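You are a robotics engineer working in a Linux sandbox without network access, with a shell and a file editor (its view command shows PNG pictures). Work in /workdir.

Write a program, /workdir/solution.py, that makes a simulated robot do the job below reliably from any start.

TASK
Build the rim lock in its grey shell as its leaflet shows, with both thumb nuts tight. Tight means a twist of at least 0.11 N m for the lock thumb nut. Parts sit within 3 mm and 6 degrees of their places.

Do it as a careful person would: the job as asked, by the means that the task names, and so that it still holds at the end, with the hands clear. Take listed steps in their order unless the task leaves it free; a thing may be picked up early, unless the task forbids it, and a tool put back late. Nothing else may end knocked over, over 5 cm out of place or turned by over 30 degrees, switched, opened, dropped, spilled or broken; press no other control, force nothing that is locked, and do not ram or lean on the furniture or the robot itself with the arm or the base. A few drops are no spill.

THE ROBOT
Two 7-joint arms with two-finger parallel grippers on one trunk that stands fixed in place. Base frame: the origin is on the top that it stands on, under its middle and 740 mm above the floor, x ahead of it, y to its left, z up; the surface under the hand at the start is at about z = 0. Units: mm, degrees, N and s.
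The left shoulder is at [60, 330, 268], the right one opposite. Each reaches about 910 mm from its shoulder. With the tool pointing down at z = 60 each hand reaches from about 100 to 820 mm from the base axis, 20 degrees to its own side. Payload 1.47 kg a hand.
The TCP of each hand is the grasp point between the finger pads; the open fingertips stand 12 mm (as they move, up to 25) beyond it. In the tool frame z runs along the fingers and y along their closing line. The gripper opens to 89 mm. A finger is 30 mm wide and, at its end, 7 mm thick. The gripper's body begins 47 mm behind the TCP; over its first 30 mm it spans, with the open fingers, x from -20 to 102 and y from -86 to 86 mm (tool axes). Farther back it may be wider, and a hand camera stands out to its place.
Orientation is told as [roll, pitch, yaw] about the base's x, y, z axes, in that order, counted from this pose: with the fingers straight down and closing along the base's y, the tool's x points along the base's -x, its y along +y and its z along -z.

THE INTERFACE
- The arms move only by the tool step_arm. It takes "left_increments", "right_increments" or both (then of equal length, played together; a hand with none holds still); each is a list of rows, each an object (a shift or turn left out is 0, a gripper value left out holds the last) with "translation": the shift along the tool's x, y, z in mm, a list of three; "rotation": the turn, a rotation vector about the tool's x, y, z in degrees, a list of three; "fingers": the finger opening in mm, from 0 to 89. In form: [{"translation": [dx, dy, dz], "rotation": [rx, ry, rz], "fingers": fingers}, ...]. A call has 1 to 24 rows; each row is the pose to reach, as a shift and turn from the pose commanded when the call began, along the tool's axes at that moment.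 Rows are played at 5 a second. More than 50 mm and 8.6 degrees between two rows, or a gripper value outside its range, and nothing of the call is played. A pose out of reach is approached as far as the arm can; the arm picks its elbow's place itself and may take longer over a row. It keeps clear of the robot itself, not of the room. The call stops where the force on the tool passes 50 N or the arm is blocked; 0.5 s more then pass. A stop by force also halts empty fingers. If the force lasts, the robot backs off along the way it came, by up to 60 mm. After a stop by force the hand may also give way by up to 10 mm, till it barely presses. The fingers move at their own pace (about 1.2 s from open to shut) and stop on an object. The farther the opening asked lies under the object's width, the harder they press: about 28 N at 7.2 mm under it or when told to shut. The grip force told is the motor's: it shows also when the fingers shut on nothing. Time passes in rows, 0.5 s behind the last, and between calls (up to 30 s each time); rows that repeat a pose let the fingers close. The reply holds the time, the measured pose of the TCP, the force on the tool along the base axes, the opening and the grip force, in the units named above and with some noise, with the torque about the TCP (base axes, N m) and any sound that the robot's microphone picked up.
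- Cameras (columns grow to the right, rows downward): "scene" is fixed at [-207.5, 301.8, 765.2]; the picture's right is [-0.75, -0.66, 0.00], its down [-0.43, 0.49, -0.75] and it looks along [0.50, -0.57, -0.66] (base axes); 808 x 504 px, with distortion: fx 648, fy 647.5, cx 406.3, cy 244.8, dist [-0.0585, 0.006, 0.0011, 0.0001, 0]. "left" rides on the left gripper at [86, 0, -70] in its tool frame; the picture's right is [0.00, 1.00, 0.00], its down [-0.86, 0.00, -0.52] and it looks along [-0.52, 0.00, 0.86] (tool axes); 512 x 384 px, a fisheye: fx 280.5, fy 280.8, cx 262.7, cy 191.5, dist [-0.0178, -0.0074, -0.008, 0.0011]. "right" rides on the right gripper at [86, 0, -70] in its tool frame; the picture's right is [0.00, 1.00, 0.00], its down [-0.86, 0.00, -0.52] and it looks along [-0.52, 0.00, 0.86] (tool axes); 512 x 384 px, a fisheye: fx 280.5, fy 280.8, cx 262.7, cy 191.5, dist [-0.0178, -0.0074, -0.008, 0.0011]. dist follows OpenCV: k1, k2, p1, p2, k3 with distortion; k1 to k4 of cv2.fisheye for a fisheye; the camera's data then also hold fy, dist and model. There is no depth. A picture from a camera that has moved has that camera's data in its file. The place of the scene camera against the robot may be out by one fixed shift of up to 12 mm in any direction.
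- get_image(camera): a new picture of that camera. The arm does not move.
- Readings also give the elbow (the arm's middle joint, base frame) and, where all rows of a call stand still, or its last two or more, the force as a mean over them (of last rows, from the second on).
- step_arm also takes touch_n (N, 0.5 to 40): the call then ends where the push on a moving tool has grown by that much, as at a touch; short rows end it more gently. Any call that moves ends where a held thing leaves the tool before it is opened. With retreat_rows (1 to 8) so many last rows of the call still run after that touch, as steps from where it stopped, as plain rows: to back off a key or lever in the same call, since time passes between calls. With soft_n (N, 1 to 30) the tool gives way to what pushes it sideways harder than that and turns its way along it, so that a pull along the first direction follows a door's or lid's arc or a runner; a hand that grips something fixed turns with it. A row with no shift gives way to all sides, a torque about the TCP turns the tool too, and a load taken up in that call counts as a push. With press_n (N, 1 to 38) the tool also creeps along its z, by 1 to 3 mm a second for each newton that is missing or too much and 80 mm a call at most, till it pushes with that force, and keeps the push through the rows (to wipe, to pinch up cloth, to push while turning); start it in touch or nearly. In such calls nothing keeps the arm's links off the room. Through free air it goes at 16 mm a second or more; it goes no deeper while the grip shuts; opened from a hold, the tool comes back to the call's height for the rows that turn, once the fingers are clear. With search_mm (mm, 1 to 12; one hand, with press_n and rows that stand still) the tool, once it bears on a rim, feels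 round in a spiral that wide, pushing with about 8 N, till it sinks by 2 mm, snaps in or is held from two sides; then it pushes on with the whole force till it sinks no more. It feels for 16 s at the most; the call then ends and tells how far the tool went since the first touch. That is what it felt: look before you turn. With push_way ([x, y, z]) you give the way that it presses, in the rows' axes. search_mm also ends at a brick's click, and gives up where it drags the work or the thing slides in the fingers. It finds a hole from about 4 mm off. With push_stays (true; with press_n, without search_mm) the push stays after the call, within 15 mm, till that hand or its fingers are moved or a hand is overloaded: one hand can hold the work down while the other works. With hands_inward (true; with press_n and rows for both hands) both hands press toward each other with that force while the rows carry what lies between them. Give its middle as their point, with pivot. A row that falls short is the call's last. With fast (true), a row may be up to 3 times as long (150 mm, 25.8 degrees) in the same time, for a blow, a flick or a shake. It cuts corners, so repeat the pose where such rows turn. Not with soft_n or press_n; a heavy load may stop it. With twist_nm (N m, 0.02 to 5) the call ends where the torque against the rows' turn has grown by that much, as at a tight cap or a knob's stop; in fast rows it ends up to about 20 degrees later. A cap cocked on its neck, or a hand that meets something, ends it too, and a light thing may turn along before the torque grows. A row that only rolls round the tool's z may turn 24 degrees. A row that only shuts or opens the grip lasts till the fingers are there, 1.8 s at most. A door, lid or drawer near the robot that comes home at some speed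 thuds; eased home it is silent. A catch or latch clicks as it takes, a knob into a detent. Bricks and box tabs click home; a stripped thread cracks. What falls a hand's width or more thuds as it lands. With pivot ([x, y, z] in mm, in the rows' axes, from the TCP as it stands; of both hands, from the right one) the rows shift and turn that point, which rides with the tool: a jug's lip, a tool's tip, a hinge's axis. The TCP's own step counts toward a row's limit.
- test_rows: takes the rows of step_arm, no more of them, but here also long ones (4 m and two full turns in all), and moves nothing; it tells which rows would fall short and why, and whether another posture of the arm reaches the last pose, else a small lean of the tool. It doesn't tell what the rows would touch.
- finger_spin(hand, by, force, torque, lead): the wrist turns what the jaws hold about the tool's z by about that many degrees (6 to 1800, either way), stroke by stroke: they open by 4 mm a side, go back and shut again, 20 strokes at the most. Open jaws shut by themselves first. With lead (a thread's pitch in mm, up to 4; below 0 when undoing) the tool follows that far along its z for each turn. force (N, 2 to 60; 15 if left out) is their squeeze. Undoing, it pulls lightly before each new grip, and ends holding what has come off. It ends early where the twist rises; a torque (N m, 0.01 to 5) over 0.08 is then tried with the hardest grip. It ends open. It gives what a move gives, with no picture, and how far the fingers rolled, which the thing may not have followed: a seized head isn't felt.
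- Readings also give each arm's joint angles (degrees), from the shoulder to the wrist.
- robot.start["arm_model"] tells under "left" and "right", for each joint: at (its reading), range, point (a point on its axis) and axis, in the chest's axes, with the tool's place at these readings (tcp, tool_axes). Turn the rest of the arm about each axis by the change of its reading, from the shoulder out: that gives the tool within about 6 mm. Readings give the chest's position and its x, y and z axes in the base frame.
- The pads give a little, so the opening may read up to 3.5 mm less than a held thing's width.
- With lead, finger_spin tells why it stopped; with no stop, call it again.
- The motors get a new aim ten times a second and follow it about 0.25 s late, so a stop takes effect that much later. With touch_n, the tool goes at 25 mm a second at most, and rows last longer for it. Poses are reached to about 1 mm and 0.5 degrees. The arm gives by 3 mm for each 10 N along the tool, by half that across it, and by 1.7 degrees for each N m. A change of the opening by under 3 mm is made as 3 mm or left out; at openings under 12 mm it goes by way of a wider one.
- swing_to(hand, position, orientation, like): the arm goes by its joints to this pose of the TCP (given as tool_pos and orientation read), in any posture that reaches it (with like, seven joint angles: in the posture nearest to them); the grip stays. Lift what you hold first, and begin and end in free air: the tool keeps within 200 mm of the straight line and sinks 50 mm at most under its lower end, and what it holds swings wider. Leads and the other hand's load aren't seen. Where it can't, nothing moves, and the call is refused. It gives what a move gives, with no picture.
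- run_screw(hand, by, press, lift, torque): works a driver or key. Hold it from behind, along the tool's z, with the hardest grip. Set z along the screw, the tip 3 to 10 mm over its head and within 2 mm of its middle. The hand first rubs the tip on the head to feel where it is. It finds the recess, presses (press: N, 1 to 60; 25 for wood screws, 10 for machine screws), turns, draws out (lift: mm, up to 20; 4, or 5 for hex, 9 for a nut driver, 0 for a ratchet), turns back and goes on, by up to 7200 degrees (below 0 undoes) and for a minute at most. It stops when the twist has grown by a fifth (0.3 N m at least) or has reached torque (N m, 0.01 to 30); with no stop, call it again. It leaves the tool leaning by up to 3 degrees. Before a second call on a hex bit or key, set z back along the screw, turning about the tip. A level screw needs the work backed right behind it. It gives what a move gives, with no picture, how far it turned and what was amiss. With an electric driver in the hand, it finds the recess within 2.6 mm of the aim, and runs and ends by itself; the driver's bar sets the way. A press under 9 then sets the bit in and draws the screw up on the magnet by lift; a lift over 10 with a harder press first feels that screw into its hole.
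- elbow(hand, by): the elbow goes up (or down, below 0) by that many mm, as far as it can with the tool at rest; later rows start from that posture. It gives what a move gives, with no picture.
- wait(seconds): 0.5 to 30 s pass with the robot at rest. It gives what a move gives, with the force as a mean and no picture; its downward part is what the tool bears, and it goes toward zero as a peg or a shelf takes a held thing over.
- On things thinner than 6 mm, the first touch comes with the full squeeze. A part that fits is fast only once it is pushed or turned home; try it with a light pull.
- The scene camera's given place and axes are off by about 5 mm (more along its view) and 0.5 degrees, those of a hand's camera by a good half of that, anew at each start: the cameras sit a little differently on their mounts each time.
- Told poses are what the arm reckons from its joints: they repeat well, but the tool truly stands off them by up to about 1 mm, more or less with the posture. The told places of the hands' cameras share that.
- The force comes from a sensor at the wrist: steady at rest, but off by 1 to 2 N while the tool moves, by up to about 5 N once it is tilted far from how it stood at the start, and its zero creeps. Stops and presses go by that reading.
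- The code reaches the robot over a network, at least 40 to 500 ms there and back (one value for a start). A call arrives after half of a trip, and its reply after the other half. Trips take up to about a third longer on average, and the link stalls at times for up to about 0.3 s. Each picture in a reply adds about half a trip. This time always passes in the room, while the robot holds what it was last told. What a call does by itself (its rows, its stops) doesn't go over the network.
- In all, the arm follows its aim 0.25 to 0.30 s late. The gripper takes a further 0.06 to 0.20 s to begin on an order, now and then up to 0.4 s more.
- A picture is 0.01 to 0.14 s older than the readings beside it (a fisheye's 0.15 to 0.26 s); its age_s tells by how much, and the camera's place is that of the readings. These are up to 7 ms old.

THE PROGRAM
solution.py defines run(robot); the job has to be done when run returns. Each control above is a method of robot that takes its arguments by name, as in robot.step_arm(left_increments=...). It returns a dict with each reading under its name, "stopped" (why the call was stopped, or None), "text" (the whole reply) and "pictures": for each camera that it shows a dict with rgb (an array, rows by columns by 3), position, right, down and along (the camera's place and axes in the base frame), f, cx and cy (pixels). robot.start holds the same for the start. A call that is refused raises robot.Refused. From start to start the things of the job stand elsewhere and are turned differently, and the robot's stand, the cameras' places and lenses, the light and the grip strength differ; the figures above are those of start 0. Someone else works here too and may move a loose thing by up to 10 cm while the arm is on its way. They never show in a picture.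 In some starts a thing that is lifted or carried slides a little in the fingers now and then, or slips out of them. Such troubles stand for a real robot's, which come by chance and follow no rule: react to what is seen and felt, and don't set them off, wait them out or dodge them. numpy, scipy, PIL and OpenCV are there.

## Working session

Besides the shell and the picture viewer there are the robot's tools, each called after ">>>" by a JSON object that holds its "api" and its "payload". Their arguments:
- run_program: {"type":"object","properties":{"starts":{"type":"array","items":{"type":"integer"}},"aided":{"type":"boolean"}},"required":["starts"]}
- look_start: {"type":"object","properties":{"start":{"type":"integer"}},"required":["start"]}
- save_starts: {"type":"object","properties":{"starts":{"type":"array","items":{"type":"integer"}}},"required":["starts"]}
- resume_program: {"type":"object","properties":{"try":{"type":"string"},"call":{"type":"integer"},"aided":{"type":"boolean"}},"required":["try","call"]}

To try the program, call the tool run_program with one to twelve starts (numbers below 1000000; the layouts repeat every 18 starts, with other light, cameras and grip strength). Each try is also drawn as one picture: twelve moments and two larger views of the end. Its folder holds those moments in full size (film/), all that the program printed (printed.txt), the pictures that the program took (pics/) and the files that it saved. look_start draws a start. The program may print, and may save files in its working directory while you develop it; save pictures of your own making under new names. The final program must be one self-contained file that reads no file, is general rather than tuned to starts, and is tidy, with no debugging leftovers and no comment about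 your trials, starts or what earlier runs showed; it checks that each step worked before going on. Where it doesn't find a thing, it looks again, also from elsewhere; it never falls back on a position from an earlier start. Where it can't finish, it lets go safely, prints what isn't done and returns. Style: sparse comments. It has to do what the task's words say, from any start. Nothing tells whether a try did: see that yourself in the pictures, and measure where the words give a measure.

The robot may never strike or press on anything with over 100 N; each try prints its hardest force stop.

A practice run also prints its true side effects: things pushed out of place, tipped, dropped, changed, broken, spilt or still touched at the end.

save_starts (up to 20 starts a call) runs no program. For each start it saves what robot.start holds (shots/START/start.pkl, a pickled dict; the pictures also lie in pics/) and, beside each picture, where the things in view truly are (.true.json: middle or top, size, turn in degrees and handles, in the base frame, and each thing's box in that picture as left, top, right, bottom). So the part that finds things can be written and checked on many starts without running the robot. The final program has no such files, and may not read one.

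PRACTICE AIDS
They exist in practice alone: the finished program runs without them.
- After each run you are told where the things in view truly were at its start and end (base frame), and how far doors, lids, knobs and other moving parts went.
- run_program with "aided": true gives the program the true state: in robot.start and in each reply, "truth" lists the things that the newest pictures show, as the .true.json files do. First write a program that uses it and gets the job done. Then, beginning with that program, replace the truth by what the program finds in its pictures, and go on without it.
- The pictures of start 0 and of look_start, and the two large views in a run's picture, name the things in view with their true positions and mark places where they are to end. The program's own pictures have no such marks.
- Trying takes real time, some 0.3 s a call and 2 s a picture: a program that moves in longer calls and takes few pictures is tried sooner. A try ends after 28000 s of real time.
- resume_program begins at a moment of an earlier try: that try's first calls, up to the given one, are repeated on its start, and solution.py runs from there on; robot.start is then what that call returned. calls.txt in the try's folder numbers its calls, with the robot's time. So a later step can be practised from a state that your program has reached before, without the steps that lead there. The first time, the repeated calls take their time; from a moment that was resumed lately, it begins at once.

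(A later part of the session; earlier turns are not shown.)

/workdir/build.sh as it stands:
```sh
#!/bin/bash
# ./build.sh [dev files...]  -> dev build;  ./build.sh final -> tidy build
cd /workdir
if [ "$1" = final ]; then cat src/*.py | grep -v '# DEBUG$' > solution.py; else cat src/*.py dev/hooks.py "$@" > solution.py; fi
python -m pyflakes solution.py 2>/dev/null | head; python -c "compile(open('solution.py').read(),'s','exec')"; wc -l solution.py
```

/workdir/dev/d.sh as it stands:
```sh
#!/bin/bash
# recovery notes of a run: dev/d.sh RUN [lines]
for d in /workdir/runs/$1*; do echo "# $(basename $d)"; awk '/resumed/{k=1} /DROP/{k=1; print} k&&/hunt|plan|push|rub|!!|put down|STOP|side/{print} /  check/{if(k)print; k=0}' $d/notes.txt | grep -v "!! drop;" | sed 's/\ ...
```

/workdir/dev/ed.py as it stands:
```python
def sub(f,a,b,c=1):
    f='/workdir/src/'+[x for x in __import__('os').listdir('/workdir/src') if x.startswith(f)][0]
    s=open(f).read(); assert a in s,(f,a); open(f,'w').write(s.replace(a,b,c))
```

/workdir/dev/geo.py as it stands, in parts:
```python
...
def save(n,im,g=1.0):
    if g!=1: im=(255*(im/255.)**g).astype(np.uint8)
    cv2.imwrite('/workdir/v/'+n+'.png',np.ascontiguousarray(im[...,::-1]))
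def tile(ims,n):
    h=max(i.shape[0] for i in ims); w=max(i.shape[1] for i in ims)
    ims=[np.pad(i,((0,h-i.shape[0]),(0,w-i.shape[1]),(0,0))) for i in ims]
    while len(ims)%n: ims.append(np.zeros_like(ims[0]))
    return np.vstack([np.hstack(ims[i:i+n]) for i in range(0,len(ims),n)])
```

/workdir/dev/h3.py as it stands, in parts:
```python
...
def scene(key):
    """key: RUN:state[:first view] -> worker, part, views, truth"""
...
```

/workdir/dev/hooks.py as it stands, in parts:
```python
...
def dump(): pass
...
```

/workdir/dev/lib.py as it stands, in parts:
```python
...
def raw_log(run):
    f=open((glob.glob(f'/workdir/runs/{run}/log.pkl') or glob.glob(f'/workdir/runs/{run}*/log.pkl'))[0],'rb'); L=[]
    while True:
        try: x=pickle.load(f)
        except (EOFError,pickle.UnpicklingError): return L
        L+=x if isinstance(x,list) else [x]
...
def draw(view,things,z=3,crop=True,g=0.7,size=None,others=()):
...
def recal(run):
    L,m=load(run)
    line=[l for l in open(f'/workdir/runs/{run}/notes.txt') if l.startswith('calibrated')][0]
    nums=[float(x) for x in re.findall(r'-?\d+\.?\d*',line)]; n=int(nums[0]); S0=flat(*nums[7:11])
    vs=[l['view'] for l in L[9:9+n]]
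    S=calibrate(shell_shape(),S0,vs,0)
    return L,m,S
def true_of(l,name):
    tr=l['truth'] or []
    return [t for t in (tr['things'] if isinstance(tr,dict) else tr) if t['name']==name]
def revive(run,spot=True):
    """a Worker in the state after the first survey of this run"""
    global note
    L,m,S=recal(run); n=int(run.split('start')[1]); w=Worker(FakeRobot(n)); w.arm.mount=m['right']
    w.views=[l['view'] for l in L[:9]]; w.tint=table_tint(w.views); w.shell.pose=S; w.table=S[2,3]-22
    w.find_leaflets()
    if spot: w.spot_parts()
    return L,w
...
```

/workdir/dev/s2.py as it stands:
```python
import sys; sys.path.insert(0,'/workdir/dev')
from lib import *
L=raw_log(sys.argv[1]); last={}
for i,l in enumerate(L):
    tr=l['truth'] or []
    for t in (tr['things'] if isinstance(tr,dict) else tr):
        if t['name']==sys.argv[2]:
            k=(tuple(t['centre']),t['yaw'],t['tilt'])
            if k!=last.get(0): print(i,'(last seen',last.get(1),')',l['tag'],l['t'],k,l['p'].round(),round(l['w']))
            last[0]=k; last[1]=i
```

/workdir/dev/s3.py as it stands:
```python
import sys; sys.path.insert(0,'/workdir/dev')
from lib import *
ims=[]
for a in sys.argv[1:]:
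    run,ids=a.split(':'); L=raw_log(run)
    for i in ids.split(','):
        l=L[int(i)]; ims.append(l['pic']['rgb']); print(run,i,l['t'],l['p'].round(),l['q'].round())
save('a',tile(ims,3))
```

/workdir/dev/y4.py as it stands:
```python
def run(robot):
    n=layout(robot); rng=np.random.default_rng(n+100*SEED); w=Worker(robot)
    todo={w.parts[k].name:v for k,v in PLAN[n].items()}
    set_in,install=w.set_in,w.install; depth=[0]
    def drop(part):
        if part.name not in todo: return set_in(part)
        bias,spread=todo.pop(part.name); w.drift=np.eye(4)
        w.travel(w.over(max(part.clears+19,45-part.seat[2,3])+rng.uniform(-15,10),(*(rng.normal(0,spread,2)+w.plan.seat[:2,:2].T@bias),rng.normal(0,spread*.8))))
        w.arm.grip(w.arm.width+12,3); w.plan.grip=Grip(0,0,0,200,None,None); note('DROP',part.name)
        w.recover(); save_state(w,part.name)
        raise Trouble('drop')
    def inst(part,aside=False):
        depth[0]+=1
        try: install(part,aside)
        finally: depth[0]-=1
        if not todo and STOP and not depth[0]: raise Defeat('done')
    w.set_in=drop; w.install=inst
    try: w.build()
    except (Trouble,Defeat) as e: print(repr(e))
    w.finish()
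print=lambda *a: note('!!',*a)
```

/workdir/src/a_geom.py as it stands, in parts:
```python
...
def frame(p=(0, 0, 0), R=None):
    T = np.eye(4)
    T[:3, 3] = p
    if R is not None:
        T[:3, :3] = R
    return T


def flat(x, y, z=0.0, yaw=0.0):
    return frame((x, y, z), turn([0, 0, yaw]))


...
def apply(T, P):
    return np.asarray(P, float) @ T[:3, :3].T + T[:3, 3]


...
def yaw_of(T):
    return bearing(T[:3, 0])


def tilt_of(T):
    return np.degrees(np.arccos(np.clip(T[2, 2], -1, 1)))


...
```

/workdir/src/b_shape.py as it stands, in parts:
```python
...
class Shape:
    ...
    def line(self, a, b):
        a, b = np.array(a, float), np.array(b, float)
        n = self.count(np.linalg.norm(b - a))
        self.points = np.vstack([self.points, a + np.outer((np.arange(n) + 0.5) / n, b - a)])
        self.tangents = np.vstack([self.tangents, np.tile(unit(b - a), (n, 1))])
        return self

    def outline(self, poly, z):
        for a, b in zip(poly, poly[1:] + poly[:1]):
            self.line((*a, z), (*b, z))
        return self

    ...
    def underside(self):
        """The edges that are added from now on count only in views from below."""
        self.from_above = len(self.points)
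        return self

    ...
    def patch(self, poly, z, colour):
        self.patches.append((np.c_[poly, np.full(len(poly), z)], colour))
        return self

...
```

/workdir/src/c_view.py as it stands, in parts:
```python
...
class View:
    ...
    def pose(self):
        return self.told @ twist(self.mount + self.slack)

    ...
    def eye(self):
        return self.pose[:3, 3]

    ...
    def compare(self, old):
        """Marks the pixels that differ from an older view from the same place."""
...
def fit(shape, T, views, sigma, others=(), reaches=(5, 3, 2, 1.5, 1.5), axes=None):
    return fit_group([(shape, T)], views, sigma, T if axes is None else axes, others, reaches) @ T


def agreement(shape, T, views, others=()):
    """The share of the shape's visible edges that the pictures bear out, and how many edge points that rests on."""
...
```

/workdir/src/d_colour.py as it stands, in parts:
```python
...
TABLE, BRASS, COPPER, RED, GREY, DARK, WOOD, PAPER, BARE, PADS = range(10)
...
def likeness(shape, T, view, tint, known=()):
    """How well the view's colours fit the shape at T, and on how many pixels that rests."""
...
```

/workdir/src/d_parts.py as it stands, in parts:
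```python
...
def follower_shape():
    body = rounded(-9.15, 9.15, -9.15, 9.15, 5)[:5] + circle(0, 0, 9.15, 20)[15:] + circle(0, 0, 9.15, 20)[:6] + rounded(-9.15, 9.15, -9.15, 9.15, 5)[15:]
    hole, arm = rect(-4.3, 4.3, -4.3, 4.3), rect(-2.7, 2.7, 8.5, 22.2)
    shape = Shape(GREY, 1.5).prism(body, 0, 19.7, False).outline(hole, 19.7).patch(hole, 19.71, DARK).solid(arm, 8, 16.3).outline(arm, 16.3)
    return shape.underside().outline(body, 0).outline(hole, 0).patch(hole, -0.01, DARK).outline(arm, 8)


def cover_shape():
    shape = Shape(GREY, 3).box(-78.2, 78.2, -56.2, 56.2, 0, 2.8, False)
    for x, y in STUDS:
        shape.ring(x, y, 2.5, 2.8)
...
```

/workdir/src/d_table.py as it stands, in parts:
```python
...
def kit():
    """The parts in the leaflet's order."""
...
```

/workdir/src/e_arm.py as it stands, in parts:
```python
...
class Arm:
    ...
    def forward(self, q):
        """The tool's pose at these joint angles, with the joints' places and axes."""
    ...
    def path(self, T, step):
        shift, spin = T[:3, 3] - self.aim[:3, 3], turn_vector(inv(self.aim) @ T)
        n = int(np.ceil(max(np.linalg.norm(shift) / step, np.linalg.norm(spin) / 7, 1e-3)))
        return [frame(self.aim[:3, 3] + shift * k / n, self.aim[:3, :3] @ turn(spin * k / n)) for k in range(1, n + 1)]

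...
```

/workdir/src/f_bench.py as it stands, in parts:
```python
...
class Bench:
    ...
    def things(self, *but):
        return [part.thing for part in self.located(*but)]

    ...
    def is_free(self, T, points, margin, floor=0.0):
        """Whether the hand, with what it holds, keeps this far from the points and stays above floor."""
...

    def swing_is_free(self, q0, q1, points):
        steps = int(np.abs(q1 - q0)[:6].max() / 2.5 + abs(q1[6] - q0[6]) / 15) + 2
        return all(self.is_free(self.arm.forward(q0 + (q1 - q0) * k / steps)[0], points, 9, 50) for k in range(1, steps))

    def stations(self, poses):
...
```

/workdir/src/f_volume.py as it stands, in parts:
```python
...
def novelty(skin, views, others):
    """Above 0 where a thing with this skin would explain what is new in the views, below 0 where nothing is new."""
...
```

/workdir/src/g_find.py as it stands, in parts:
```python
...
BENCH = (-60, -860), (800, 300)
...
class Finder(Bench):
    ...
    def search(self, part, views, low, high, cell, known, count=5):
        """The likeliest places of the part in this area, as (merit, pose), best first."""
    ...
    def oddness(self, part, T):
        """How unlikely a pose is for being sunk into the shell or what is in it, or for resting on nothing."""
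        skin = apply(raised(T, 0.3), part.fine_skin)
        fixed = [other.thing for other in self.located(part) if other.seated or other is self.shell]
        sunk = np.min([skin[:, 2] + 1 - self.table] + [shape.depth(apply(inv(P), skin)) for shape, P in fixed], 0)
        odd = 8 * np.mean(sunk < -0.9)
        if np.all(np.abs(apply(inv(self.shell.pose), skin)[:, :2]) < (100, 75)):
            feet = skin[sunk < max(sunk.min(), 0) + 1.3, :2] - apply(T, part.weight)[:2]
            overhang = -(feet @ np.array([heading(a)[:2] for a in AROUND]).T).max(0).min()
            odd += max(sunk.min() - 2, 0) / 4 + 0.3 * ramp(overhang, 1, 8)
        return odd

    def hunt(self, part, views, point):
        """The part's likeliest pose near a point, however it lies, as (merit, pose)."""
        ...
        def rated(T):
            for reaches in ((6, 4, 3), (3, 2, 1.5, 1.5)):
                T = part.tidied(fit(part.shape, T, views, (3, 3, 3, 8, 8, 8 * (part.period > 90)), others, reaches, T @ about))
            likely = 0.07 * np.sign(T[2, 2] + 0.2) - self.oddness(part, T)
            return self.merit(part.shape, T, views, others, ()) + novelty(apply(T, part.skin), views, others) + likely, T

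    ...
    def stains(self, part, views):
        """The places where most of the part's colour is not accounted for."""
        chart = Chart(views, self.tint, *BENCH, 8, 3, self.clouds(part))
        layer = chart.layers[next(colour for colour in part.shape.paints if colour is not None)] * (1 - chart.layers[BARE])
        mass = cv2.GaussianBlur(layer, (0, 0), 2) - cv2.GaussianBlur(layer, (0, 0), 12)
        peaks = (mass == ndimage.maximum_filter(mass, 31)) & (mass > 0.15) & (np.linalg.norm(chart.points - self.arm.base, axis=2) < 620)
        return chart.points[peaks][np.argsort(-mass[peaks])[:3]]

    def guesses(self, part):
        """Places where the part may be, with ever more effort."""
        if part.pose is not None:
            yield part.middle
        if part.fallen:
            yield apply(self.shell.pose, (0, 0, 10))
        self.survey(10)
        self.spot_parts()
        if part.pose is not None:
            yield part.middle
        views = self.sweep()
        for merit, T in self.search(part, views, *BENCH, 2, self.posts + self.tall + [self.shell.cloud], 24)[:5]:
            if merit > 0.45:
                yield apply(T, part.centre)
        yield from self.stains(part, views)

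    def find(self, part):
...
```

```bash
cd /workdir; dev/d.sh 029 14 | cut -c1-420; grep -c unblock runs/029*/notes.txt
```

```text
# 029_start0

DROP latch spring | 
hunt 188 (397 -305 27) -89 5 (((398 -305 27) -89 0)) | plan (90 0 0) 5 cost 38 span 9 op 12 seat True | push 48 (54 76 10) (0 0 -1) 50 (-24 -0 0) False | rub -0.61 | pushed (-23 0 -0) (1 -1 3) | 
hunt 202 (396 -282 27) -90 0 (((397 -282 27) -90 0)) | plan (90 0 0) 0 cost 36 span 9 op 12 seat True | push 38 (58 33 10) (-0 -0 -0) 0 (-12 0 0) True | pushed (-13 -0 0) (-0 -0 -0) | 
hunt 205 (396 -270 27) 90 4 (((397 -271 27) -90 0)) | plan (90 0 0) 4 cost 39 span 9 op 12 seat True | push 38 (53 75 4) (0 0 -1) 50 (-12 -0 0) True | pushed (-14 0 -0) (0 -0 -0) | 
hunt 202 (397 -256 27) -90 0 (((397 -257 27) -90 0)) | plan (90 0 0) 0 cost 38 span 9 op 12 seat True | 
hunt 137 (379 -222 30) -89 0 (((379 -223 31) -89 0)) | plan (90 0 0) 0 cost 28 span 8 op 12 seat True | !! MET the latch bolt | 
hunt 138 (379 -222 30) -89 0 (((379 -223 31) -89 0)) | plan pinch 0 cost 29 span 7 op 10 | !! MET the latch bolt | 
hunt 138 (379 -222 30) -89 0 (((379 -223 31) -89 0)) | plan pinch 0 cost 31 span 29 op 39 | put down (-58 -611) 0 -0.82 | 
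hunt 180 (396 -256 27) -89 0 (((397 -257 27) -90 0)) | plan pinch 0 cost 22 span 33 op 43 | put down (102 -662) 0 0.41 | check dead bolt (0 0 1) 1 (0 603) [#140 true [322.0, -219.0, 31.0] yaw -90.0 tilt 0 | est [ 322 | 
# 029_start1

DROP latch spring | 
hunt 197 (396 -295 26) -90 2 (((397 -295 27) -91 90)) | plan (90 0 0) 2 cost 38 span 9 op 12 seat True | push 38 (96 37 20) (0 -0 -0) 50 (-24 0 0) True | rub 1.46 | pushed (-21 -1 -3) (-4 -3 3) | 
hunt 201 (396 -275 27) -88 3 (((397 -275 27) -88 90)) | plan (90 0 0) 3 cost 38 span 9 op 12 seat True | push 38 (56 76 4) (0 0 -1) 50 (-11 -0 0) True | pushed (-13 -0 -0) (0 -0 -0) | 
hunt 212 (396 -262 27) -88 0 (((397 -262 27) -89 90)) | plan (90 0 0) 0 cost 38 span 9 op 12 seat True | push 38 (-22 74 4) (0 0 -1) 50 (12 0 0) True | pushed (14 0 0) (0 -0 -0) | 
hunt 202 (396 -275 27) 90 0 (((397 -275 27) -89 90)) | plan (90 0 0) 0 cost 38 span 9 op 12 seat True | 
hunt 145 (378 -224 30) -90 0 (((379 -224 31) -90 0)) | plan (90 0 0) 0 cost 27 span 8 op 12 seat True | !! MET the latch bolt | 
hunt 146 (378 -224 29) -90 0 (((379 -224 31) -90 0)) | plan pinch 0 cost 28 span 7 op 17 | !! MET the latch bolt | 
hunt 142 (378 -224 30) -90 0 (((379 -224 31) -90 0)) | plan pinch 0 cost 31 span 29 op 39 | put down (123 -610) 0 0.58 | 
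hunt 190 (396 -275 27) 91 3 (((397 -275 27) -89 90)) | plan pinch 0 cost 23 span 33 op 36 | put down (264 -644) 0 1.56 | check dead bolt (0 0 0) 1 (0 704) [#149 true [322.0, -220.0, 31.0] yaw -90.0 tilt 0 | est [ 320 | 
# 029_start14

DROP copper lever | 
hunt 131 (298 -340 33) 90 84 (((301 -342 34) -90 104)) | side 84 0.02 | plan pinch 15 cost 28 span 63 op 73 | put down (245 -734) 9 2.91 | check dead bolt (0 0 0) 1 (0 698) [#72 true [322.0, -320.0, 31.0] yaw -90.0 tilt 0 | est [ 321. | 
# 029_start2

DROP follower | 
hunt 98 (344 -279 30) -101 89 (((345 -279 31) -106 90)) | 
hunt 98 (344 -279 31) 73 90 (((345 -279 31) -106 90)) | 
hunt 103 (793 66 109) -140 142 (((345 -279 31) -106 90)) | 
hunt 70 (691 -913 113) 108 63 (((345 -279 31) -106 90)) | 
hunt 77 (804 58 106) -94 31 (((345 -279 31) -106 90)) | 
hunt 104 (676 43 89) 46 136 (((345 -279 31) -106 90)) | 
hunt 94 (344 -280 29) -101 88 (((345 -279 31) -106 90)) | 
hunt 97 (344 -279 30) -101 89 (((345 -279 31) -106 90)) | 
hunt 100 (776 57 108) 58 39 (((345 -279 31) -106 90)) | 
hunt 87 (697 -918 111) 108 90 (((345 -279 31) -106 90)) | 
hunt 79 (677 218 87) 59 27 (((345 -279 31) -106 90)) | 
hunt 104 (673 53 98) -120 43 (((345 -279 31) -106 90)) | 

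# 029_start3

DROP first thumb nut | 
hunt 165 (373 -243 48) -104 0 () | plan pinch 15 cost 28 span 19 op 22 | put down (426 -68) 0 -3.76 | 
hunt 148 (426 -67 8) 123 178 () | plan pinch 30 cost 35 span 19 op 29 | put down (420 -63) 96 1.14 | 
hunt 214 (417 -55 7) -172 0 (((417 -56 7) -107 0) ((225 -258 7) 22 0)) | plan (0 0 0) 0 cost 1 span 19 op 29 seat True | check first thumb nut (0 0 0) 2 (0 343) [#168 true [353.0, -210.0, 52.0] yaw -124.0 tilt 0 | es | 
DROP knob | 
hunt 31 (411 -325 28) -91 91 (((507 -115 24) -39 92)) | 
hunt 21 (406 -319 39) -95 83 (((507 -115 24) -39 92)) | 
hunt 64 (381 276 16) 153 80 (((507 -115 24) -39 92)) | 
hunt 159 (506 -114 25) 140 92 (((507 -115 24) -39 92)) | plan pinch 0 cost 102 span 44 op 49 | put down (282 -608) 72 0.52 | 
hunt 182 (318 -609 15) -90 71 (((318 -610 15) 89 72)) | plan (0 42 0) 32 cost 13 span 46 op 56 seat True | check knob (0 0 2) 1 (0 575) [#280 true [354.0, -262.0, 64.0] yaw 179.0 tilt 0 | est [ 353.8 -2 | 
# 029_start4

DROP brass lever | 
hunt 149 (306 -248 33) -88 44 (((308 -248 33) -90 148)) | side 135 6.61 | plan pinch 2 cost 40 span 66 op 69 | put down (209 -645) 92 -0.84 | check dead bolt (0 0 1) 1 (0 1068)  | 
runs/029_start0/notes.txt:1
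runs/029_start1/notes.txt:1
runs/029_start14/notes.txt:0
runs/029_start2/notes.txt:0
runs/029_start3/notes.txt:0
runs/029_start4/notes.txt:0
```

```bash
cd /workdir; python dev/s2.py 029_start2 "rim lock leaflet" | head -8; cat dev/h5.py | head -30; grep -n "STATE" runs/029_start2/notes.txt; python - <<'E'
import sys; sys.path.insert(0,'/workdir/dev')
from lib import *
L=raw_log('029_start2')
print([(i,*L[i]['p'].round().astype(int).tolist()) for i in range(96,106)])
E
```

```text
2 (last seen None )  17.9 ((626.0, -241.0, 133.0), -90.0, 0) [ 301. -265.  320.] 89
177 (last seen 171 ) follower 1170.6 ((641.0, -240.0, 133.0), -93.0, 0) [703.  80.  91.] 89
"""Volume proposals: rank of the first proposal near the truth"""
from h3 import *
import h3
KEYS='025_start0:0 025_start4:0 025_start4:1 025_start4:2 025_start14:0 025_start14:1 025_start12:0 025_start12:1 025_start12:2 025_start7:0 025_start7:1'.split()
def off(part,A,B):
    a,b=apply(A,part.skin[::7]),apply(B,part.skin)
    return spatial.cKDTree(b).query(a)[0].max()
def prep(key):
    w,part,vs,tr=scene(key); f=f'/tmp/true_{key}.pkl'
    if not os.path.exists(f): pickle.dump(true_pose(w,part,vs,tr),open(f,'wb'))
    return w,part,vs,tr,pickle.load(open(f,'rb'))
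if __name__=='__main__':
  for key in KEYS:
    w,part,vs,tr,T=prep(key); pt=part.middle; near=[o for o in w.located(part) if np.linalg.norm(o.middle-pt)<280]
    out=f"{key} {part.name} {apply(inv(w.shell.pose),apply(T,part.centre)).round()} tilt {tilt_of(T):.0f}/{tr['tilt']:.0f}"
    for sk,oc in eval(sys.argv[1]):
        lib.BON,lib.SEP=sk,oc; t0=time.time()
        V=Volume(part,vs,w.tint,pt,w.table,near); P=V.poses(part); d=np.array([off(part,X,T) for X in P])
        out+=f" | {np.argmax(d<6) if d.min()<6 else -1} {d.min():.1f} {time.time()-t0:.0f}s"
    print(out,flush=True)
156:STATE 0 follower 877.10 120
[(96, 223, -675, 89), (97, 210, -680, 74), (98, 210, -680, 30), (99, 382, -306, 91), (100, 382, -306, 76), (101, 383, -306, 60), (102, 346, -248, 151), (103, 352, -247, 152), (104, 354, -253, 151), (105, 347, -256, 151)]
```

```bash
cd /workdir; python - <<'E'
import sys; sys.path.insert(0,'/workdir/dev')
from lib import *
L=raw_log('029_start2')
for i in list(range(120,130))+list(range(168,179)): print(i,L[i]['t'],L[i]['p'].round(),L[i]['R'][:,2].round(2),L[i]['q'].round())
E
cat dev/h3.py; python dev/s3.py 029_start2:120,121,122,123,124,125 >/dev/null
```

```text
120 882.4 [ 347. -255.  152.] [ 0. -0. -1.] [ 15. -29.  -1. 157.  -1.  52. 130.]
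121 886.5 [ 354. -253.  151.] [-0. -0. -1.] [ 14. -27.   1. 156.   0.  51.  44.]
122 890.6 [ 352. -247.  152.] [ 0. -0. -1.] [ 17. -27.  -1. 156.  -1.  51. -44.]
123 894.7 [ 346. -247.  152.] [ 0.  0. -1.] [  18.  -29.   -2.  157.   -1.   52. -128.]
124 898.0 [ 350. -273.  120.] [-0.  0. -1.] [ 11. -25.  -0. 160.  -0.  45. -93.]
125 904.1 [ 342. -245.  119.] [-0. -0. -1.] [ 16. -25.   1. 160.   0.  45.  92.]
126 917.9 [ 347. -256.  151.] [ 0. -0. -1.] [ 15. -29.  -0. 157.  -0.  52. 130.]
127 922.0 [ 354. -253.  151.] [-0. -0. -1.] [ 14. -27.   1. 156.   0.  51.  44.]
128 926.1 [ 352. -247.  151.] [-0. -0. -1.] [ 16. -27.  -0. 156.  -0.  51. -44.]
129 930.3 [ 346. -248.  151.] [-0.  0. -1.] [  17.  -29.   -1.  157.   -0.   52. -129.]
168 1093.3 [ 433. -863.  138.] [ 0.  0. -1.] [-54.  41.  -1.  74.   1.  65.  -1.]
169 1106.5 [702.  81.  91.] [ 0.22  0.14 -0.97] [ 32.  59.   2.  54.  -2.  52. -90.]
170 1112.0 [680.  96.  88.] [ 0.21  0.15 -0.97] [35. 56. -2. 60.  2. 49. 45.]
171 1118.1 [691.  79.  88.] [ 0.21  0.14 -0.97] [ 33.  56.   0.  59.  -0.  49. -46.]
172 1136.4 [ 617. -840.   91.] [ 0.19 -0.17 -0.97] [-42.  57.  -0.  57.   0.  51. -91.]
173 1142.5 [ 635. -820.   91.] [ 0.19 -0.17 -0.97] [-39.  57.  -2.  58.   2.  50.  91.]
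174 1146.4 [ 640. -827.   94.] [ 0.2  -0.17 -0.97] [-41.  60.   1.  52.  -1.  52. 131.]
175 1151.5 [ 616. -821.   88.] [ 0.2  -0.17 -0.97] [-42.  53.   0.  65.  -0.  46.   0.]
176 1156.5 [ 626. -844.   94.] [ 0.2  -0.17 -0.97] [ -42.   60.   -0.   52.    1.   53. -131.]
177 1170.6 [703.  80.  91.] [ 0.21  0.14 -0.97] [ 31.  60.   2.  53.  -2.  52. -90.]
178 1176.9 [681.  96.  88.] [ 0.22  0.14 -0.97] [36. 56. -2. 59.  2. 49. 45.]
import sys; sys.path.insert(0,'/workdir/dev')
from lib import *
import lib; from h1 import TN
exec(open('/workdir/dev/hooks.py').read().split('def save_state')[1].join(['def save_state','']))
def scene(key):
    """key: RUN:state[:first view] -> worker, part, views, truth"""
    run,k,*first=key.split(':'); f=f'/tmp/scene_{key}.pkl'; st=pickle.load(open(f'/workdir/runs/{run}/state_{k}.pkl','rb'))
    if not os.path.exists(f): n=int(first[0]) if first else st['nlog']; pickle.dump(raw_log(run)[n:n+6],open(f,'wb'))
    L=pickle.load(open(f,'rb')); w=restore(st,FakeRobot(0)); part=w.named[st['name']]; set_arm(w,L[-1]); w.clears_body=lambda *a:True
    vs=[View(l['pic'],w.arm.mount,frame(l['p'],l['R']),l['w']) for l in L]
    for v,o in itertools.product(vs,w.record):
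        if gap(v.hand,o.hand)[0]<4: v.compare(o)
    tr=min((t for l in L for t in true_of(l,TN[part.name])),key=lambda t:np.linalg.norm(t['centre']-part.middle))
    return w,part,vs,tr
def true_pose(w,part,vs,tr):
    c=[frame(tr['centre'],turn([0,0,tr['yaw']])@turn(heading(a)*tr['tilt']))@frame(-part.centre) for a in range(0,360,45)]; o=w.things(part)
    c=[fit(part.shape,T,vs,(1,1,1,4,4,2),o,(3,2,1.5),T@frame(part.centre)) for T in c]
    return max(c,key=lambda T:agreement(part.shape,T,vs,o)[0])
import os
if __name__=='__main__':
  IM=[]
  for key in sys.argv[1:]:
    w,part,vs,tr=scene(key); T=true_pose(w,part,vs,tr); pt=part.middle; near=[o for o in w.located(part) if np.linalg.norm(o.middle-pt)<280]; others=[o.thing for o in near]
    V=Volume(part,vs,w.tint,pt,w.table,near); P=V.poses(part)
    probes=[part.shape.points]+[part.shape.skin(3.,c) for c in V.wanted]+[part.skin]
    for name,X in [('true',T)]+list(enumerate(P[:3])):
        print(key,name,apply(inv(w.shell.pose),apply(X,part.centre)).round(),round(tilt_of(X)),np.array([l[*V.index(apply(X,p))].mean() for l,p in zip(V.layers,probes)]),'merit %.2f nov %.2f'%(w.merit(part.shape,X,vs,others,()),novelty(apply(X,part.skin),vs,others)))
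    for v in vs:
        c=v.pixels(apply(T,part.centre)).astype(int).clip(70,None); box=np.s_[c[1]-70:c[1]+70,c[0]-70:c[0]+70]
        im=(255*(v.rgb/255.)**0.6); 
        if v.news is not None: im[...,2]=np.maximum(im[...,2],v.news*255)
        IM.append(cv2.resize(im[box].astype(np.uint8),(280,280),interpolation=cv2.INTER_CUBIC))
  save('a',tile(IM,6))
```

View /workdir/v/a.png

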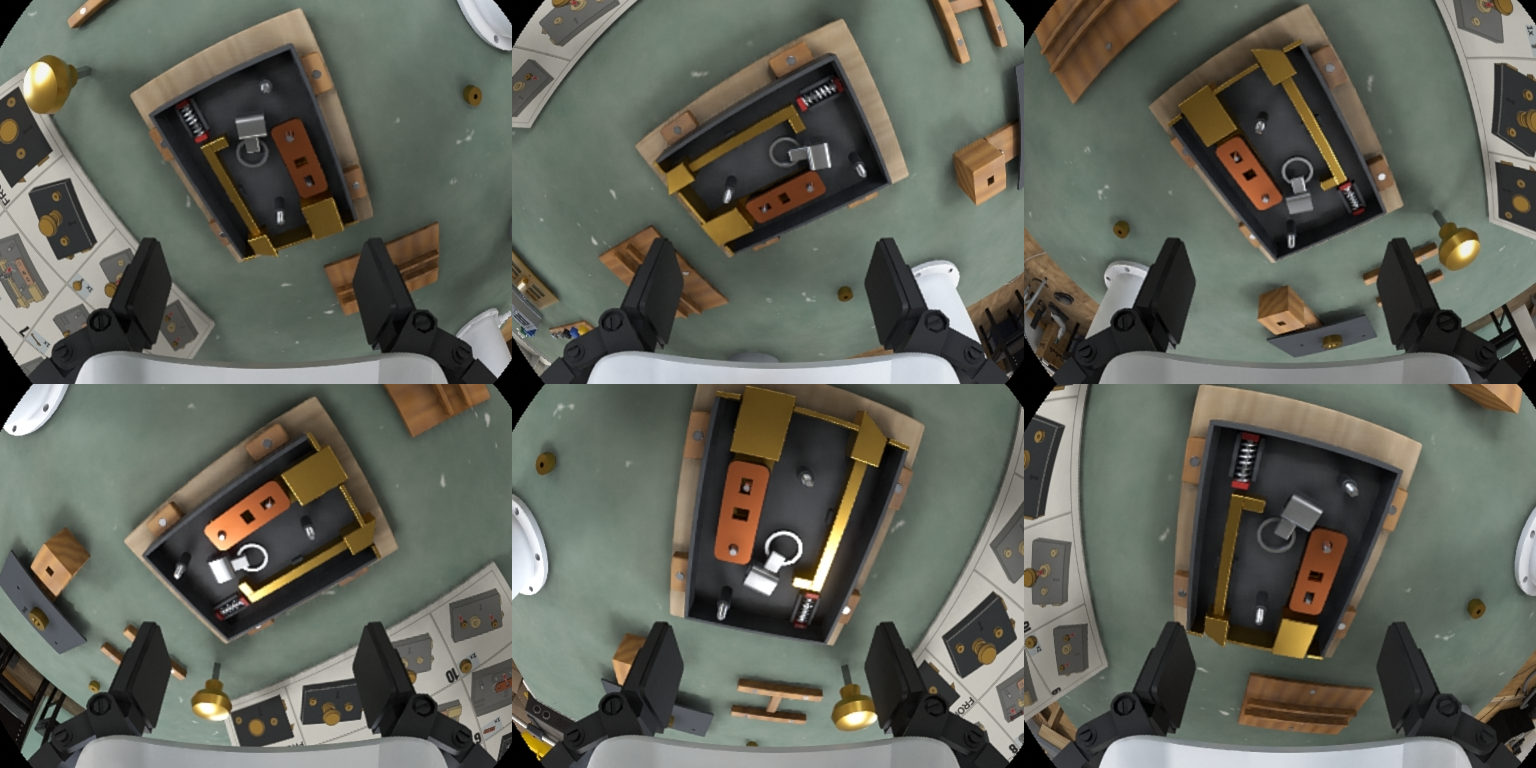

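```bash
cd /workdir; cat > dev/c3.py <<'E'
from h3 import *
w,part,vs,tr=scene('029_start2:0'); others=w.things(part)
m,T=w.hunt(part,vs,part.middle); print(m,tr)
sc,wt=np.array([likeness(part.shape,T,v,w.tint,()) for v in vs]).T
print('like',sc,'agree',[round(agreement(part.shape,T,[v],others)[0],2) for v in vs],'nov',novelty(apply(T,part.skin),vs,others),'odd',w.oddness(part,T))
pickle.dump(T,open('/tmp/fT.pkl','wb'))
save('a',tile([cv2.resize(draw(v,[(part.shape,T)],size=380,others=others),(380,380)) for v in vs],3))
E
cd dev; python c3.py; sed -n 28,104p ../src/b_shape.py; sed -n 185,198p ../src/c_view.py
```

```text
0.9844162054287706 {'name': 'lock follower', 'centre': [345.0, -279.0, 31.0], 'size': [18.0, 31.0, 20.0], 'yaw': -106.0, 'tilt': 90, 'foot_top_z': [21.0, 41.0]}
like [0.16 0.3  0.13 0.31 0.16 0.25] agree [np.float64(0.74), np.float64(0.32), np.float64(0.69), np.float64(0.55), np.float64(0.51), np.float64(0.38)] nov 0.12905116365109318 odd 0.0
    def line(self, a, b):
        a, b = np.array(a, float), np.array(b, float)
        n = self.count(np.linalg.norm(b - a))
        self.points = np.vstack([self.points, a + np.outer((np.arange(n) + 0.5) / n, b - a)])
        self.tangents = np.vstack([self.tangents, np.tile(unit(b - a), (n, 1))])
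        return self

    def outline(self, poly, z):
        for a, b in zip(poly, poly[1:] + poly[:1]):
            self.line((*a, z), (*b, z))
        return self

    def ring(self, x, y, r, z):
        n = max(12, self.count(2 * np.pi * r))
        return self.outline(circle(x, y, r / np.cos(np.pi / n), n), z)

    def underside(self):
        """The edges that are added from now on count only in views from below."""
        self.from_above = len(self.points)
        return self

    def painted(self, colour):
        self.colour = colour
        return self

    def patch(self, poly, z, colour):
        self.patches.append((np.c_[poly, np.full(len(poly), z)], colour))
        return self

    def solid(self, poly, z0, z1):
        p = np.array(poly, float)
        side = unit(np.roll(p, -1, 0) - p)
        normals = np.vstack([np.c_[side[:, 1], -side[:, 0], np.zeros(len(p))], UP, -UP])
        self.solids.append((normals, np.r_[np.sum(normals[:-2, :2] * p, 1), z1, -z0]))
        self.corners.append(np.vstack([np.c_[p, np.full(len(p), z)] for z in (z0, z1)]))
        self.paints.append(self.colour)
        self.patches.append((self.corners[-1], self.colour))
        return self

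    def prism(self, poly, z0, z1, foot=True):
        self.solid(poly, z0, z1).outline(poly, z1)
        if foot:
            self.outline(poly, z0)
        if len(poly) < 7 and z1 - z0 > 5:
            for p in poly:
                self.line((*p, z0), (*p, z1))
        return self

    def box(self, x0, x1, y0, y1, z0, z1, foot=True):
        return self.prism(rect(x0, x1, y0, y1), z0, z1, foot)

    def tube(self, x, y, r, z0, z1, r1=None, ends=(True, True)):
        r1 = r if r1 is None else r1
        self.tubes.append((x, y, r, z0, r1, z1, self.count(z1 - z0)))
        for k in range(1 if r1 == r else 3):
            a, b = (0, 1) if r1 == r else (k / 3, (k + 1) / 3)
            self.solid(circle(x, y, min(r + (r1 - r) * a, r + (r1 - r) * b), 12), z0 + (z1 - z0) * a, z0 + (z1 - z0) * b)
        for show, radius, z in zip(ends, (r, r1), (z0, z1)):
            if show:
                self.ring(x, y, radius, z)
        return self

    def edges(self, eye):
        """Edge points and their tangents, with the outlines of round pieces as seen from eye."""
        count = self.from_above if eye[2] > 0 else None
        points, tangents = [self.points[:count]], [self.tangents[:count]]
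        for x, y, r0, z0, r1, z1, n in self.tubes:
            d = np.hypot(eye[0] - x, eye[1] - y)
            c = (r0 + (r1 - r0) * (eye[2] - z0) / (z1 - z0)) / max(d, 1e-6)
            if abs(c) < 0.97:
                for side in (1, -1):
                    u = heading(bearing(eye - (x, y, 0)) + side * np.degrees(np.arccos(c)))
                    a, b = (x, y, z0) + u * r0, (x, y, z1) + u * r1
                    points.append(a + np.outer((np.arange(n) + 0.5) / n, b - a))
                    tangents.append(np.tile(unit(b - a), (n, 1)))
        return np.vstack(points), np.vstack(tangents)



def agreement(shape, T, views, others=()):
    """The share of the shape's visible edges that the pictures bear out, and how many edge points that rests on."""
    marks = [np.zeros(0)]
    for view in views:
        _, P, uv, normals = view.edges(shape, T, others)
        if len(P):
            offset, strength = view.nearest_edges(uv, normals, 2)
            marks.append(edge_weight(strength) * np.exp(-0.5 * (offset / 0.8) ** 2))
    marks = np.concatenate(marks)
    return marks.sum() / (len(marks) + 5), len(marks)
```

View /workdir/v/a.png

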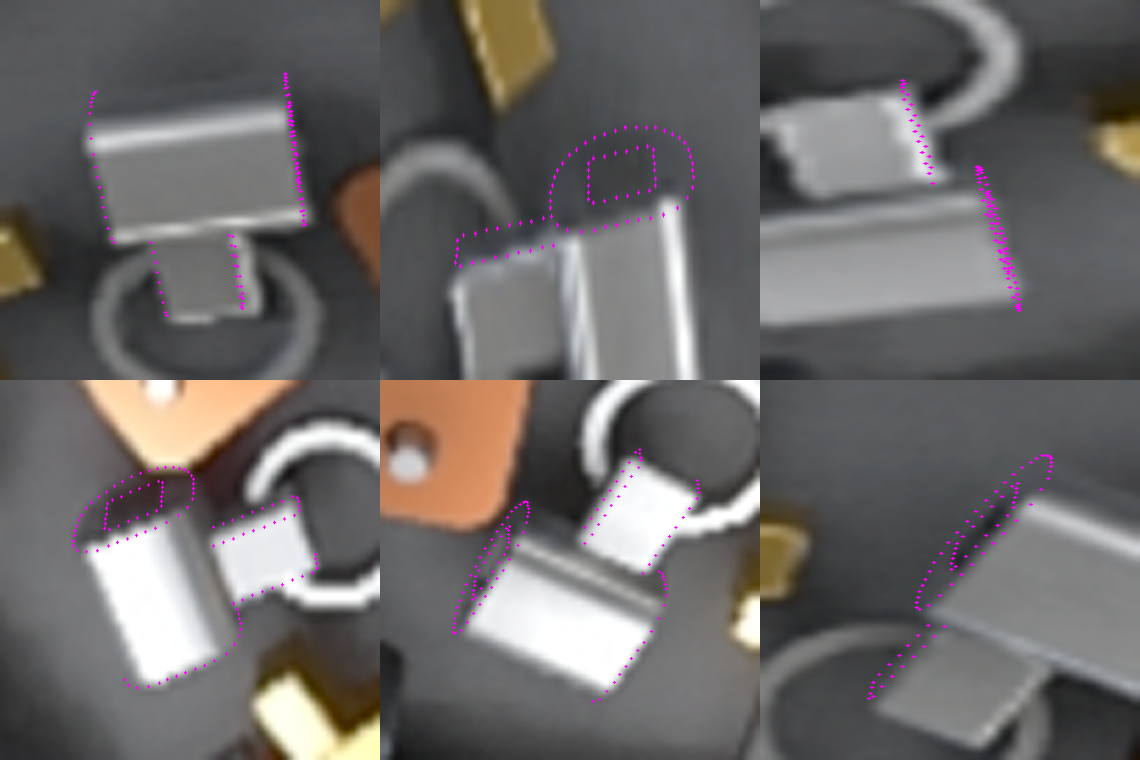

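```bash
cd /workdir/dev; grep -n "== follower" -A7 ../runs/029_start3/notes.txt | cut -c1-150; python - <<'E'
from lib import *
ims=[]
for run in ('029_start3','029_start2'):
    L,m,S=recal(run); ids=[i for i,l in enumerate(L) if l['tag']=='follower'][:4]
    p=kit()[6]; t=true_of(L[ids[0]],'lock follower')[0]
    T=flat(*t['centre'][:2],0,t['yaw'])@frame(-p.centre*(1,1,0)); vs=[L[i]['view'] for i in ids]
    T=fit(p.shape,T,vs[:3],(2,2,.3,0,0,3))
    for v in vs: ims.append(cv2.resize(draw(v,[(p.shape,T)],size=380),(380,380)))
save('a',tile(ims,4))
E
```

```text
120:== follower 671.00 105
121-  recognise ((1.63 470.99 -166.26 0.49) (0.57 344.30 -53.77 0.34))
122-  plan (0 0 0) 0.00 cost 3.21 span 18.30 opening 28.30 seat True
123-  pick 1.89 [#107 true [466.0, -162.0, 10.0] yaw 49.0 tilt 0 | est [ 466.  -162.    10.3] 49.7]
124-  floor True 0.01
125-  width 18.00
126-  gripped 0.79 [#108 d [-0.7  0.3 -0.4] dyaw -0 tilt 0/0.0]
127-  STOP stopped in row 2 (right hand): the held thing left the tool; the commanded pose is now the measured one 0.52 0.31 (472.20 -168.20 87.50) 10
```

View /workdir/v/a.png

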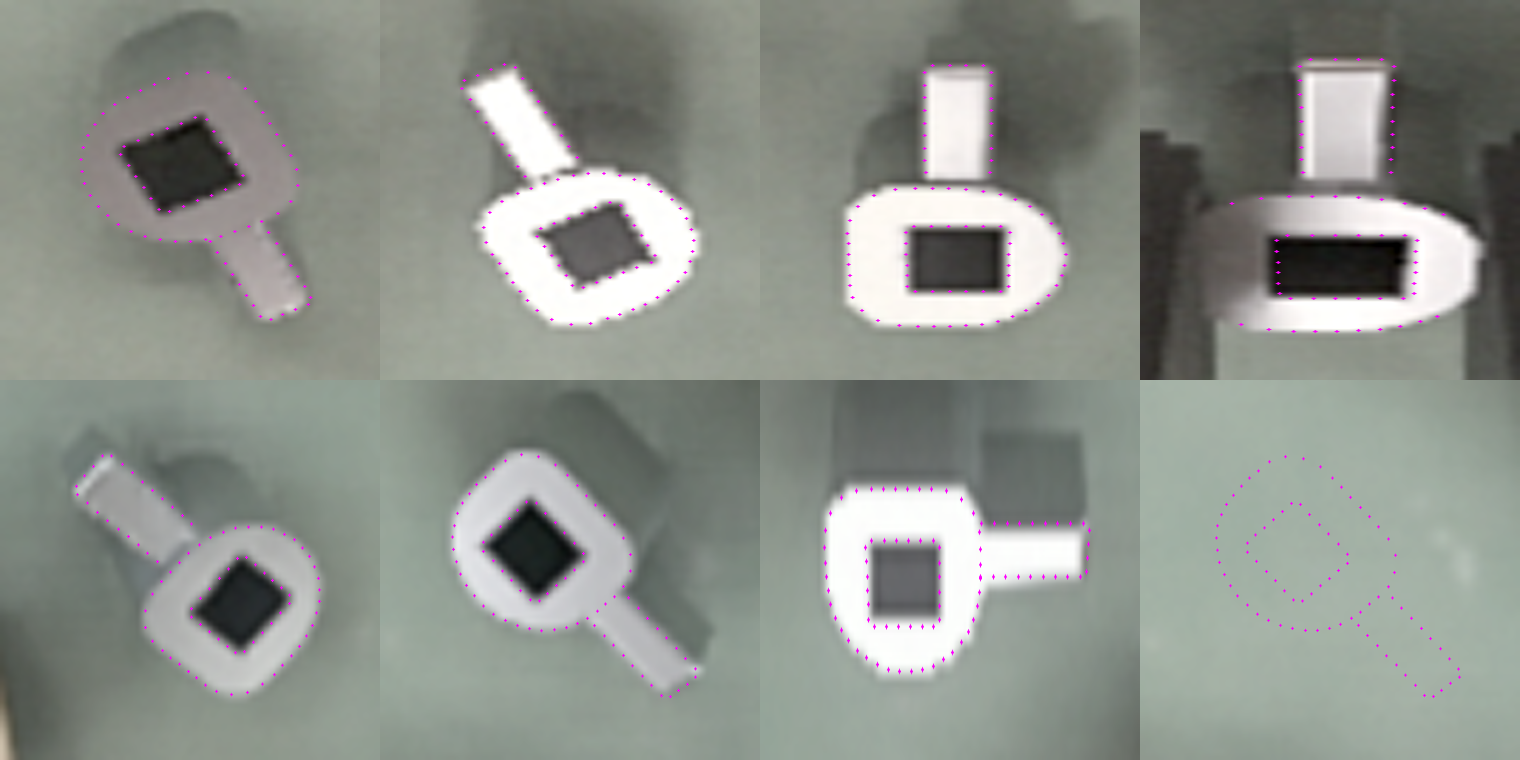

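```bash
cd /workdir; cat > /tmp/e4.py <<'E'
import sys; sys.path.insert(0,'/workdir/dev')
from ed import sub
sub('b_','''count only in views from below."""''','''count only in views from the side or from below."""''')
sub('b_','''if eye[2] > 0 else None''','''if eye[2] > 0.4 * np.linalg.norm(eye) else None''')
sub('d_p','''    return shape.underside().outline(body, 0).outline(hole, 0).patch(hole, -0.01, DARK).outline(arm, 8)
''','''    shape.underside().outline(body, 0).outline(hole, 0).patch(hole, -0.01, DARK).outline(arm, 8)
    for side in (1, -1):
        for x, y, z0, z1 in ((-9.15, side * 4.6, 0, 19.7), (-2, side * 9.15, 0, 19.7), (side * 2.7, 22.2, 8, 16.3)):
            shape.line((x, y, z0), (x, y, z1))
    return shape
''')
sub('g_','''        odd = 8 * np.mean(sunk < -0.9)
''','''        odd = 8 * np.mean(sunk < -0.9) + max(sunk.min() - 40, 0) / 20
''')
sub('g_','''        for merit, T in self.search(part, views, *BENCH, 2, self.posts + self.tall + [self.shell.cloud], 24)[:5]:
            if merit > 0.45:
                yield apply(T, part.centre)
        yield from self.stains(part, views)
''','''        found = self.search(part, views, *BENCH, 2, self.posts + self.tall + [self.shell.cloud], 24)
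        for points in ([apply(T, part.centre) for merit, T in found if merit > 0.45], self.stains(part, views)):
            yield from [point for point in points if np.linalg.norm(point - self.arm.base) < 690][:4]
''')
sub('g_','''(mass > 0.15) & (np.linalg.norm(chart.points - self.arm.base, axis=2) < 620)
        return chart.points[peaks][np.argsort(-mass[peaks])[:3]]''','''(mass > 0.15)
        return chart.points[peaks][np.argsort(-mass[peaks])]''')
sub('f_b','''    def swing_is_free(self, q0, q1, points):
        steps = int(np.abs(q1 - q0)[:6].max() / 2.5 + abs(q1[6] - q0[6]) / 15) + 2
        return all(self.is_free(self.arm.forward(q0 + (q1 - q0) * k / steps)[0], points, 9, 50) for k in range(1, steps))
''','''    def clears_forearm(self, pivots):
        tall, elbow, way = np.vstack(self.tall + [self.blocks]), pivots[3], pivots[5] - pivots[3]
        shares = ((tall - elbow) @ way / (way @ way)).clip(0, 1)
        return np.linalg.norm(tall - elbow - np.outer(shares, way), axis=1).min(initial=99) > 65

    def swing_is_free(self, q0, q1, points):
        steps = int(np.abs(q1 - q0)[:6].max() / 2.5 + abs(q1[6] - q0[6]) / 15) + 2
        stages = (self.arm.forward(q0 + (q1 - q0) * k / steps) for k in range(1, steps))
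        return all(self.is_free(T, points, 9, 50) and self.clears_forearm(pivots) for T, pivots, _ in stages)
''')
E
python /tmp/e4.py; cd dev; python c3.py; cat > c4.py <<'E'
from lib import *
L,w=revive('028_start52',False); p=w.named['follower']; p.fallen=True
for a in (148,162,168,174,180,186):
    vs=[L[i]['view'] for i in range(a,a+5)]; t=true_of(L[a+4],'lock follower')[0]; p.pose=None
    m,T=w.hunt(p,vs,np.array(t['centre'])); print(a,round(m,2),apply(T,p.centre).round(1),round(yaw_of(T)),round(tilt_of(T)),t['centre'],t['yaw'],t['tilt'])
# forearm distances along normal work
L=raw_log('029_start2'); L2,w=revive('029_start2',False); tall=np.vstack(w.tall+[w.blocks]); out=[]
def dist(q):
    pv=w.arm.forward(q)[1]; e,way=pv[3],pv[5]-pv[3]; s=((tall-e)@way/(way@way)).clip(0,1); return np.linalg.norm(tall-e-np.outer(s,way),axis=1).min()
print('forearm',sorted(round(dist(l['q'])) for l in L[:168])[:5],[round(dist(L[171]['q']*(1-s)+L[172]['q']*s)) for s in np.linspace(0,1,9)])
E
python c4.py
```

```text
0.9463974015052423 {'name': 'lock follower', 'centre': [345.0, -279.0, 31.0], 'size': [18.0, 31.0, 20.0], 'yaw': -106.0, 'tilt': 90, 'foot_top_z': [21.0, 41.0]}
like [0.15 0.3  0.15 0.3  0.16 0.26] agree [np.float64(0.57), np.float64(0.4), np.float64(0.6), np.float64(0.51), np.float64(0.47), np.float64(0.47)] nov 0.12750438425679733 odd 0.0
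148 1.34 [ 230.9 -200.6    8.1] -88 94 [230.0, -201.0, 7.0] -104.0 90
162 1.29 [ 239.9 -638.6    7.4] 4 92 [240.0, -638.0, 7.0] 9.0 90
168 1.31 [ 254.4 -660.2    7. ] -94 93 [255.0, -659.0, 7.0] -82.0 90
174 1.34 [ 249.3 -668.7    7.7] 148 90 [250.0, -668.0, 7.0] 148.0 90
180 1.27 [ 245.6 -676.5    6.8] 125 93 [246.0, -677.0, 7.0] 138.0 90
186 1.58 [ 245.  -657.4   10.3] -152 0 [245.0, -657.0, 10.0] -152.0 0
forearm [190, 191, 227, 248, 250] [108, 62, 41, 36, 37, 51, 127, 191, 284]
```

```bash
cd /workdir/dev; cat > c5.py <<'E'
from lib import *
import sys
for run in sys.argv[1:]:
    L,w=revive(run,False)
    for p in w.parts[:6]: p.pose=w.shell.pose@p.seat; p.seated=True
    i=[i for i,l in enumerate(L) if l['tag']=='follower'][0]; vs=[L[k]['view'] for k in range(i-4,i)]
    p=w.named['follower']; p.fallen=True; out=[]
    for news in (0,1):
        if news:
            for v in vs: v.compare(v)
        m,T=w.hunt(p,vs,w.shell.middle); out.append((round(m,2),apply(inv(w.shell.pose),apply(T,p.centre)).round(),round(tilt_of(T))))
    print(run,out,flush=True)
E
python c5.py 029_start2 029_start3 028_start52 028_start55 028_start56 027_start48
```

```text
029_start2 [(np.float64(0.48), array([58., 22., 14.]), 76), (np.float64(0.09), array([46., 46., 16.]), 89)]
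029_start3 [(np.float64(0.59), array([52., 28., 25.]), 80), (np.float64(0.01), array([54., 43., 11.]), 83)]
028_start52 [(np.float64(-0.06), array([79., 77., 86.]), 81), (np.float64(0.03), array([59., 49., 23.]), 114)]
028_start55 [(np.float64(-0.25), array([61., 65., 89.]), 37), (np.float64(0.09), array([54., 42., 11.]), 89)]
028_start56 [(np.float64(0.49), array([51., 27., 28.]), 77), (np.float64(0.02), array([62., 51., 11.]), 55)]
027_start48 [(np.float64(0.72), array([63., 39., 18.]), 18), (np.float64(0.3), array([57., 46., 15.]), 77)]
```

```bash
cd /workdir; cat > /tmp/e5.py <<'E'
import sys; sys.path.insert(0,'/workdir/dev')
from ed import sub
sub('g_','''            likely = 0.07 * np.sign(T[2, 2] + 0.2) - self.oddness(part, T)
''','''            grey_on_grey = part.name == "follower" and np.linalg.norm(apply(T, part.centre) - self.shell.middle) < 85
            likely = 0.07 * np.sign(T[2, 2] + 0.2) + 0.35 * grey_on_grey - self.oddness(part, T)
''')
E
python /tmp/e5.py; cat > /tmp/cfg.py <<'E'
SEED=3; STOP=True
D=((0,0),6)
PLAN={2:{6:D,7:D},5:{0:D,6:D,10:D},7:{4:D,6:D,9:D},9:{2:D,5:D,7:D},12:{0:D,4:D,8:D},16:{5:D,6:D,10:D}}
E
./build.sh dev/y4.py /tmp/cfg.py
```

```text
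2271 solution.py
```

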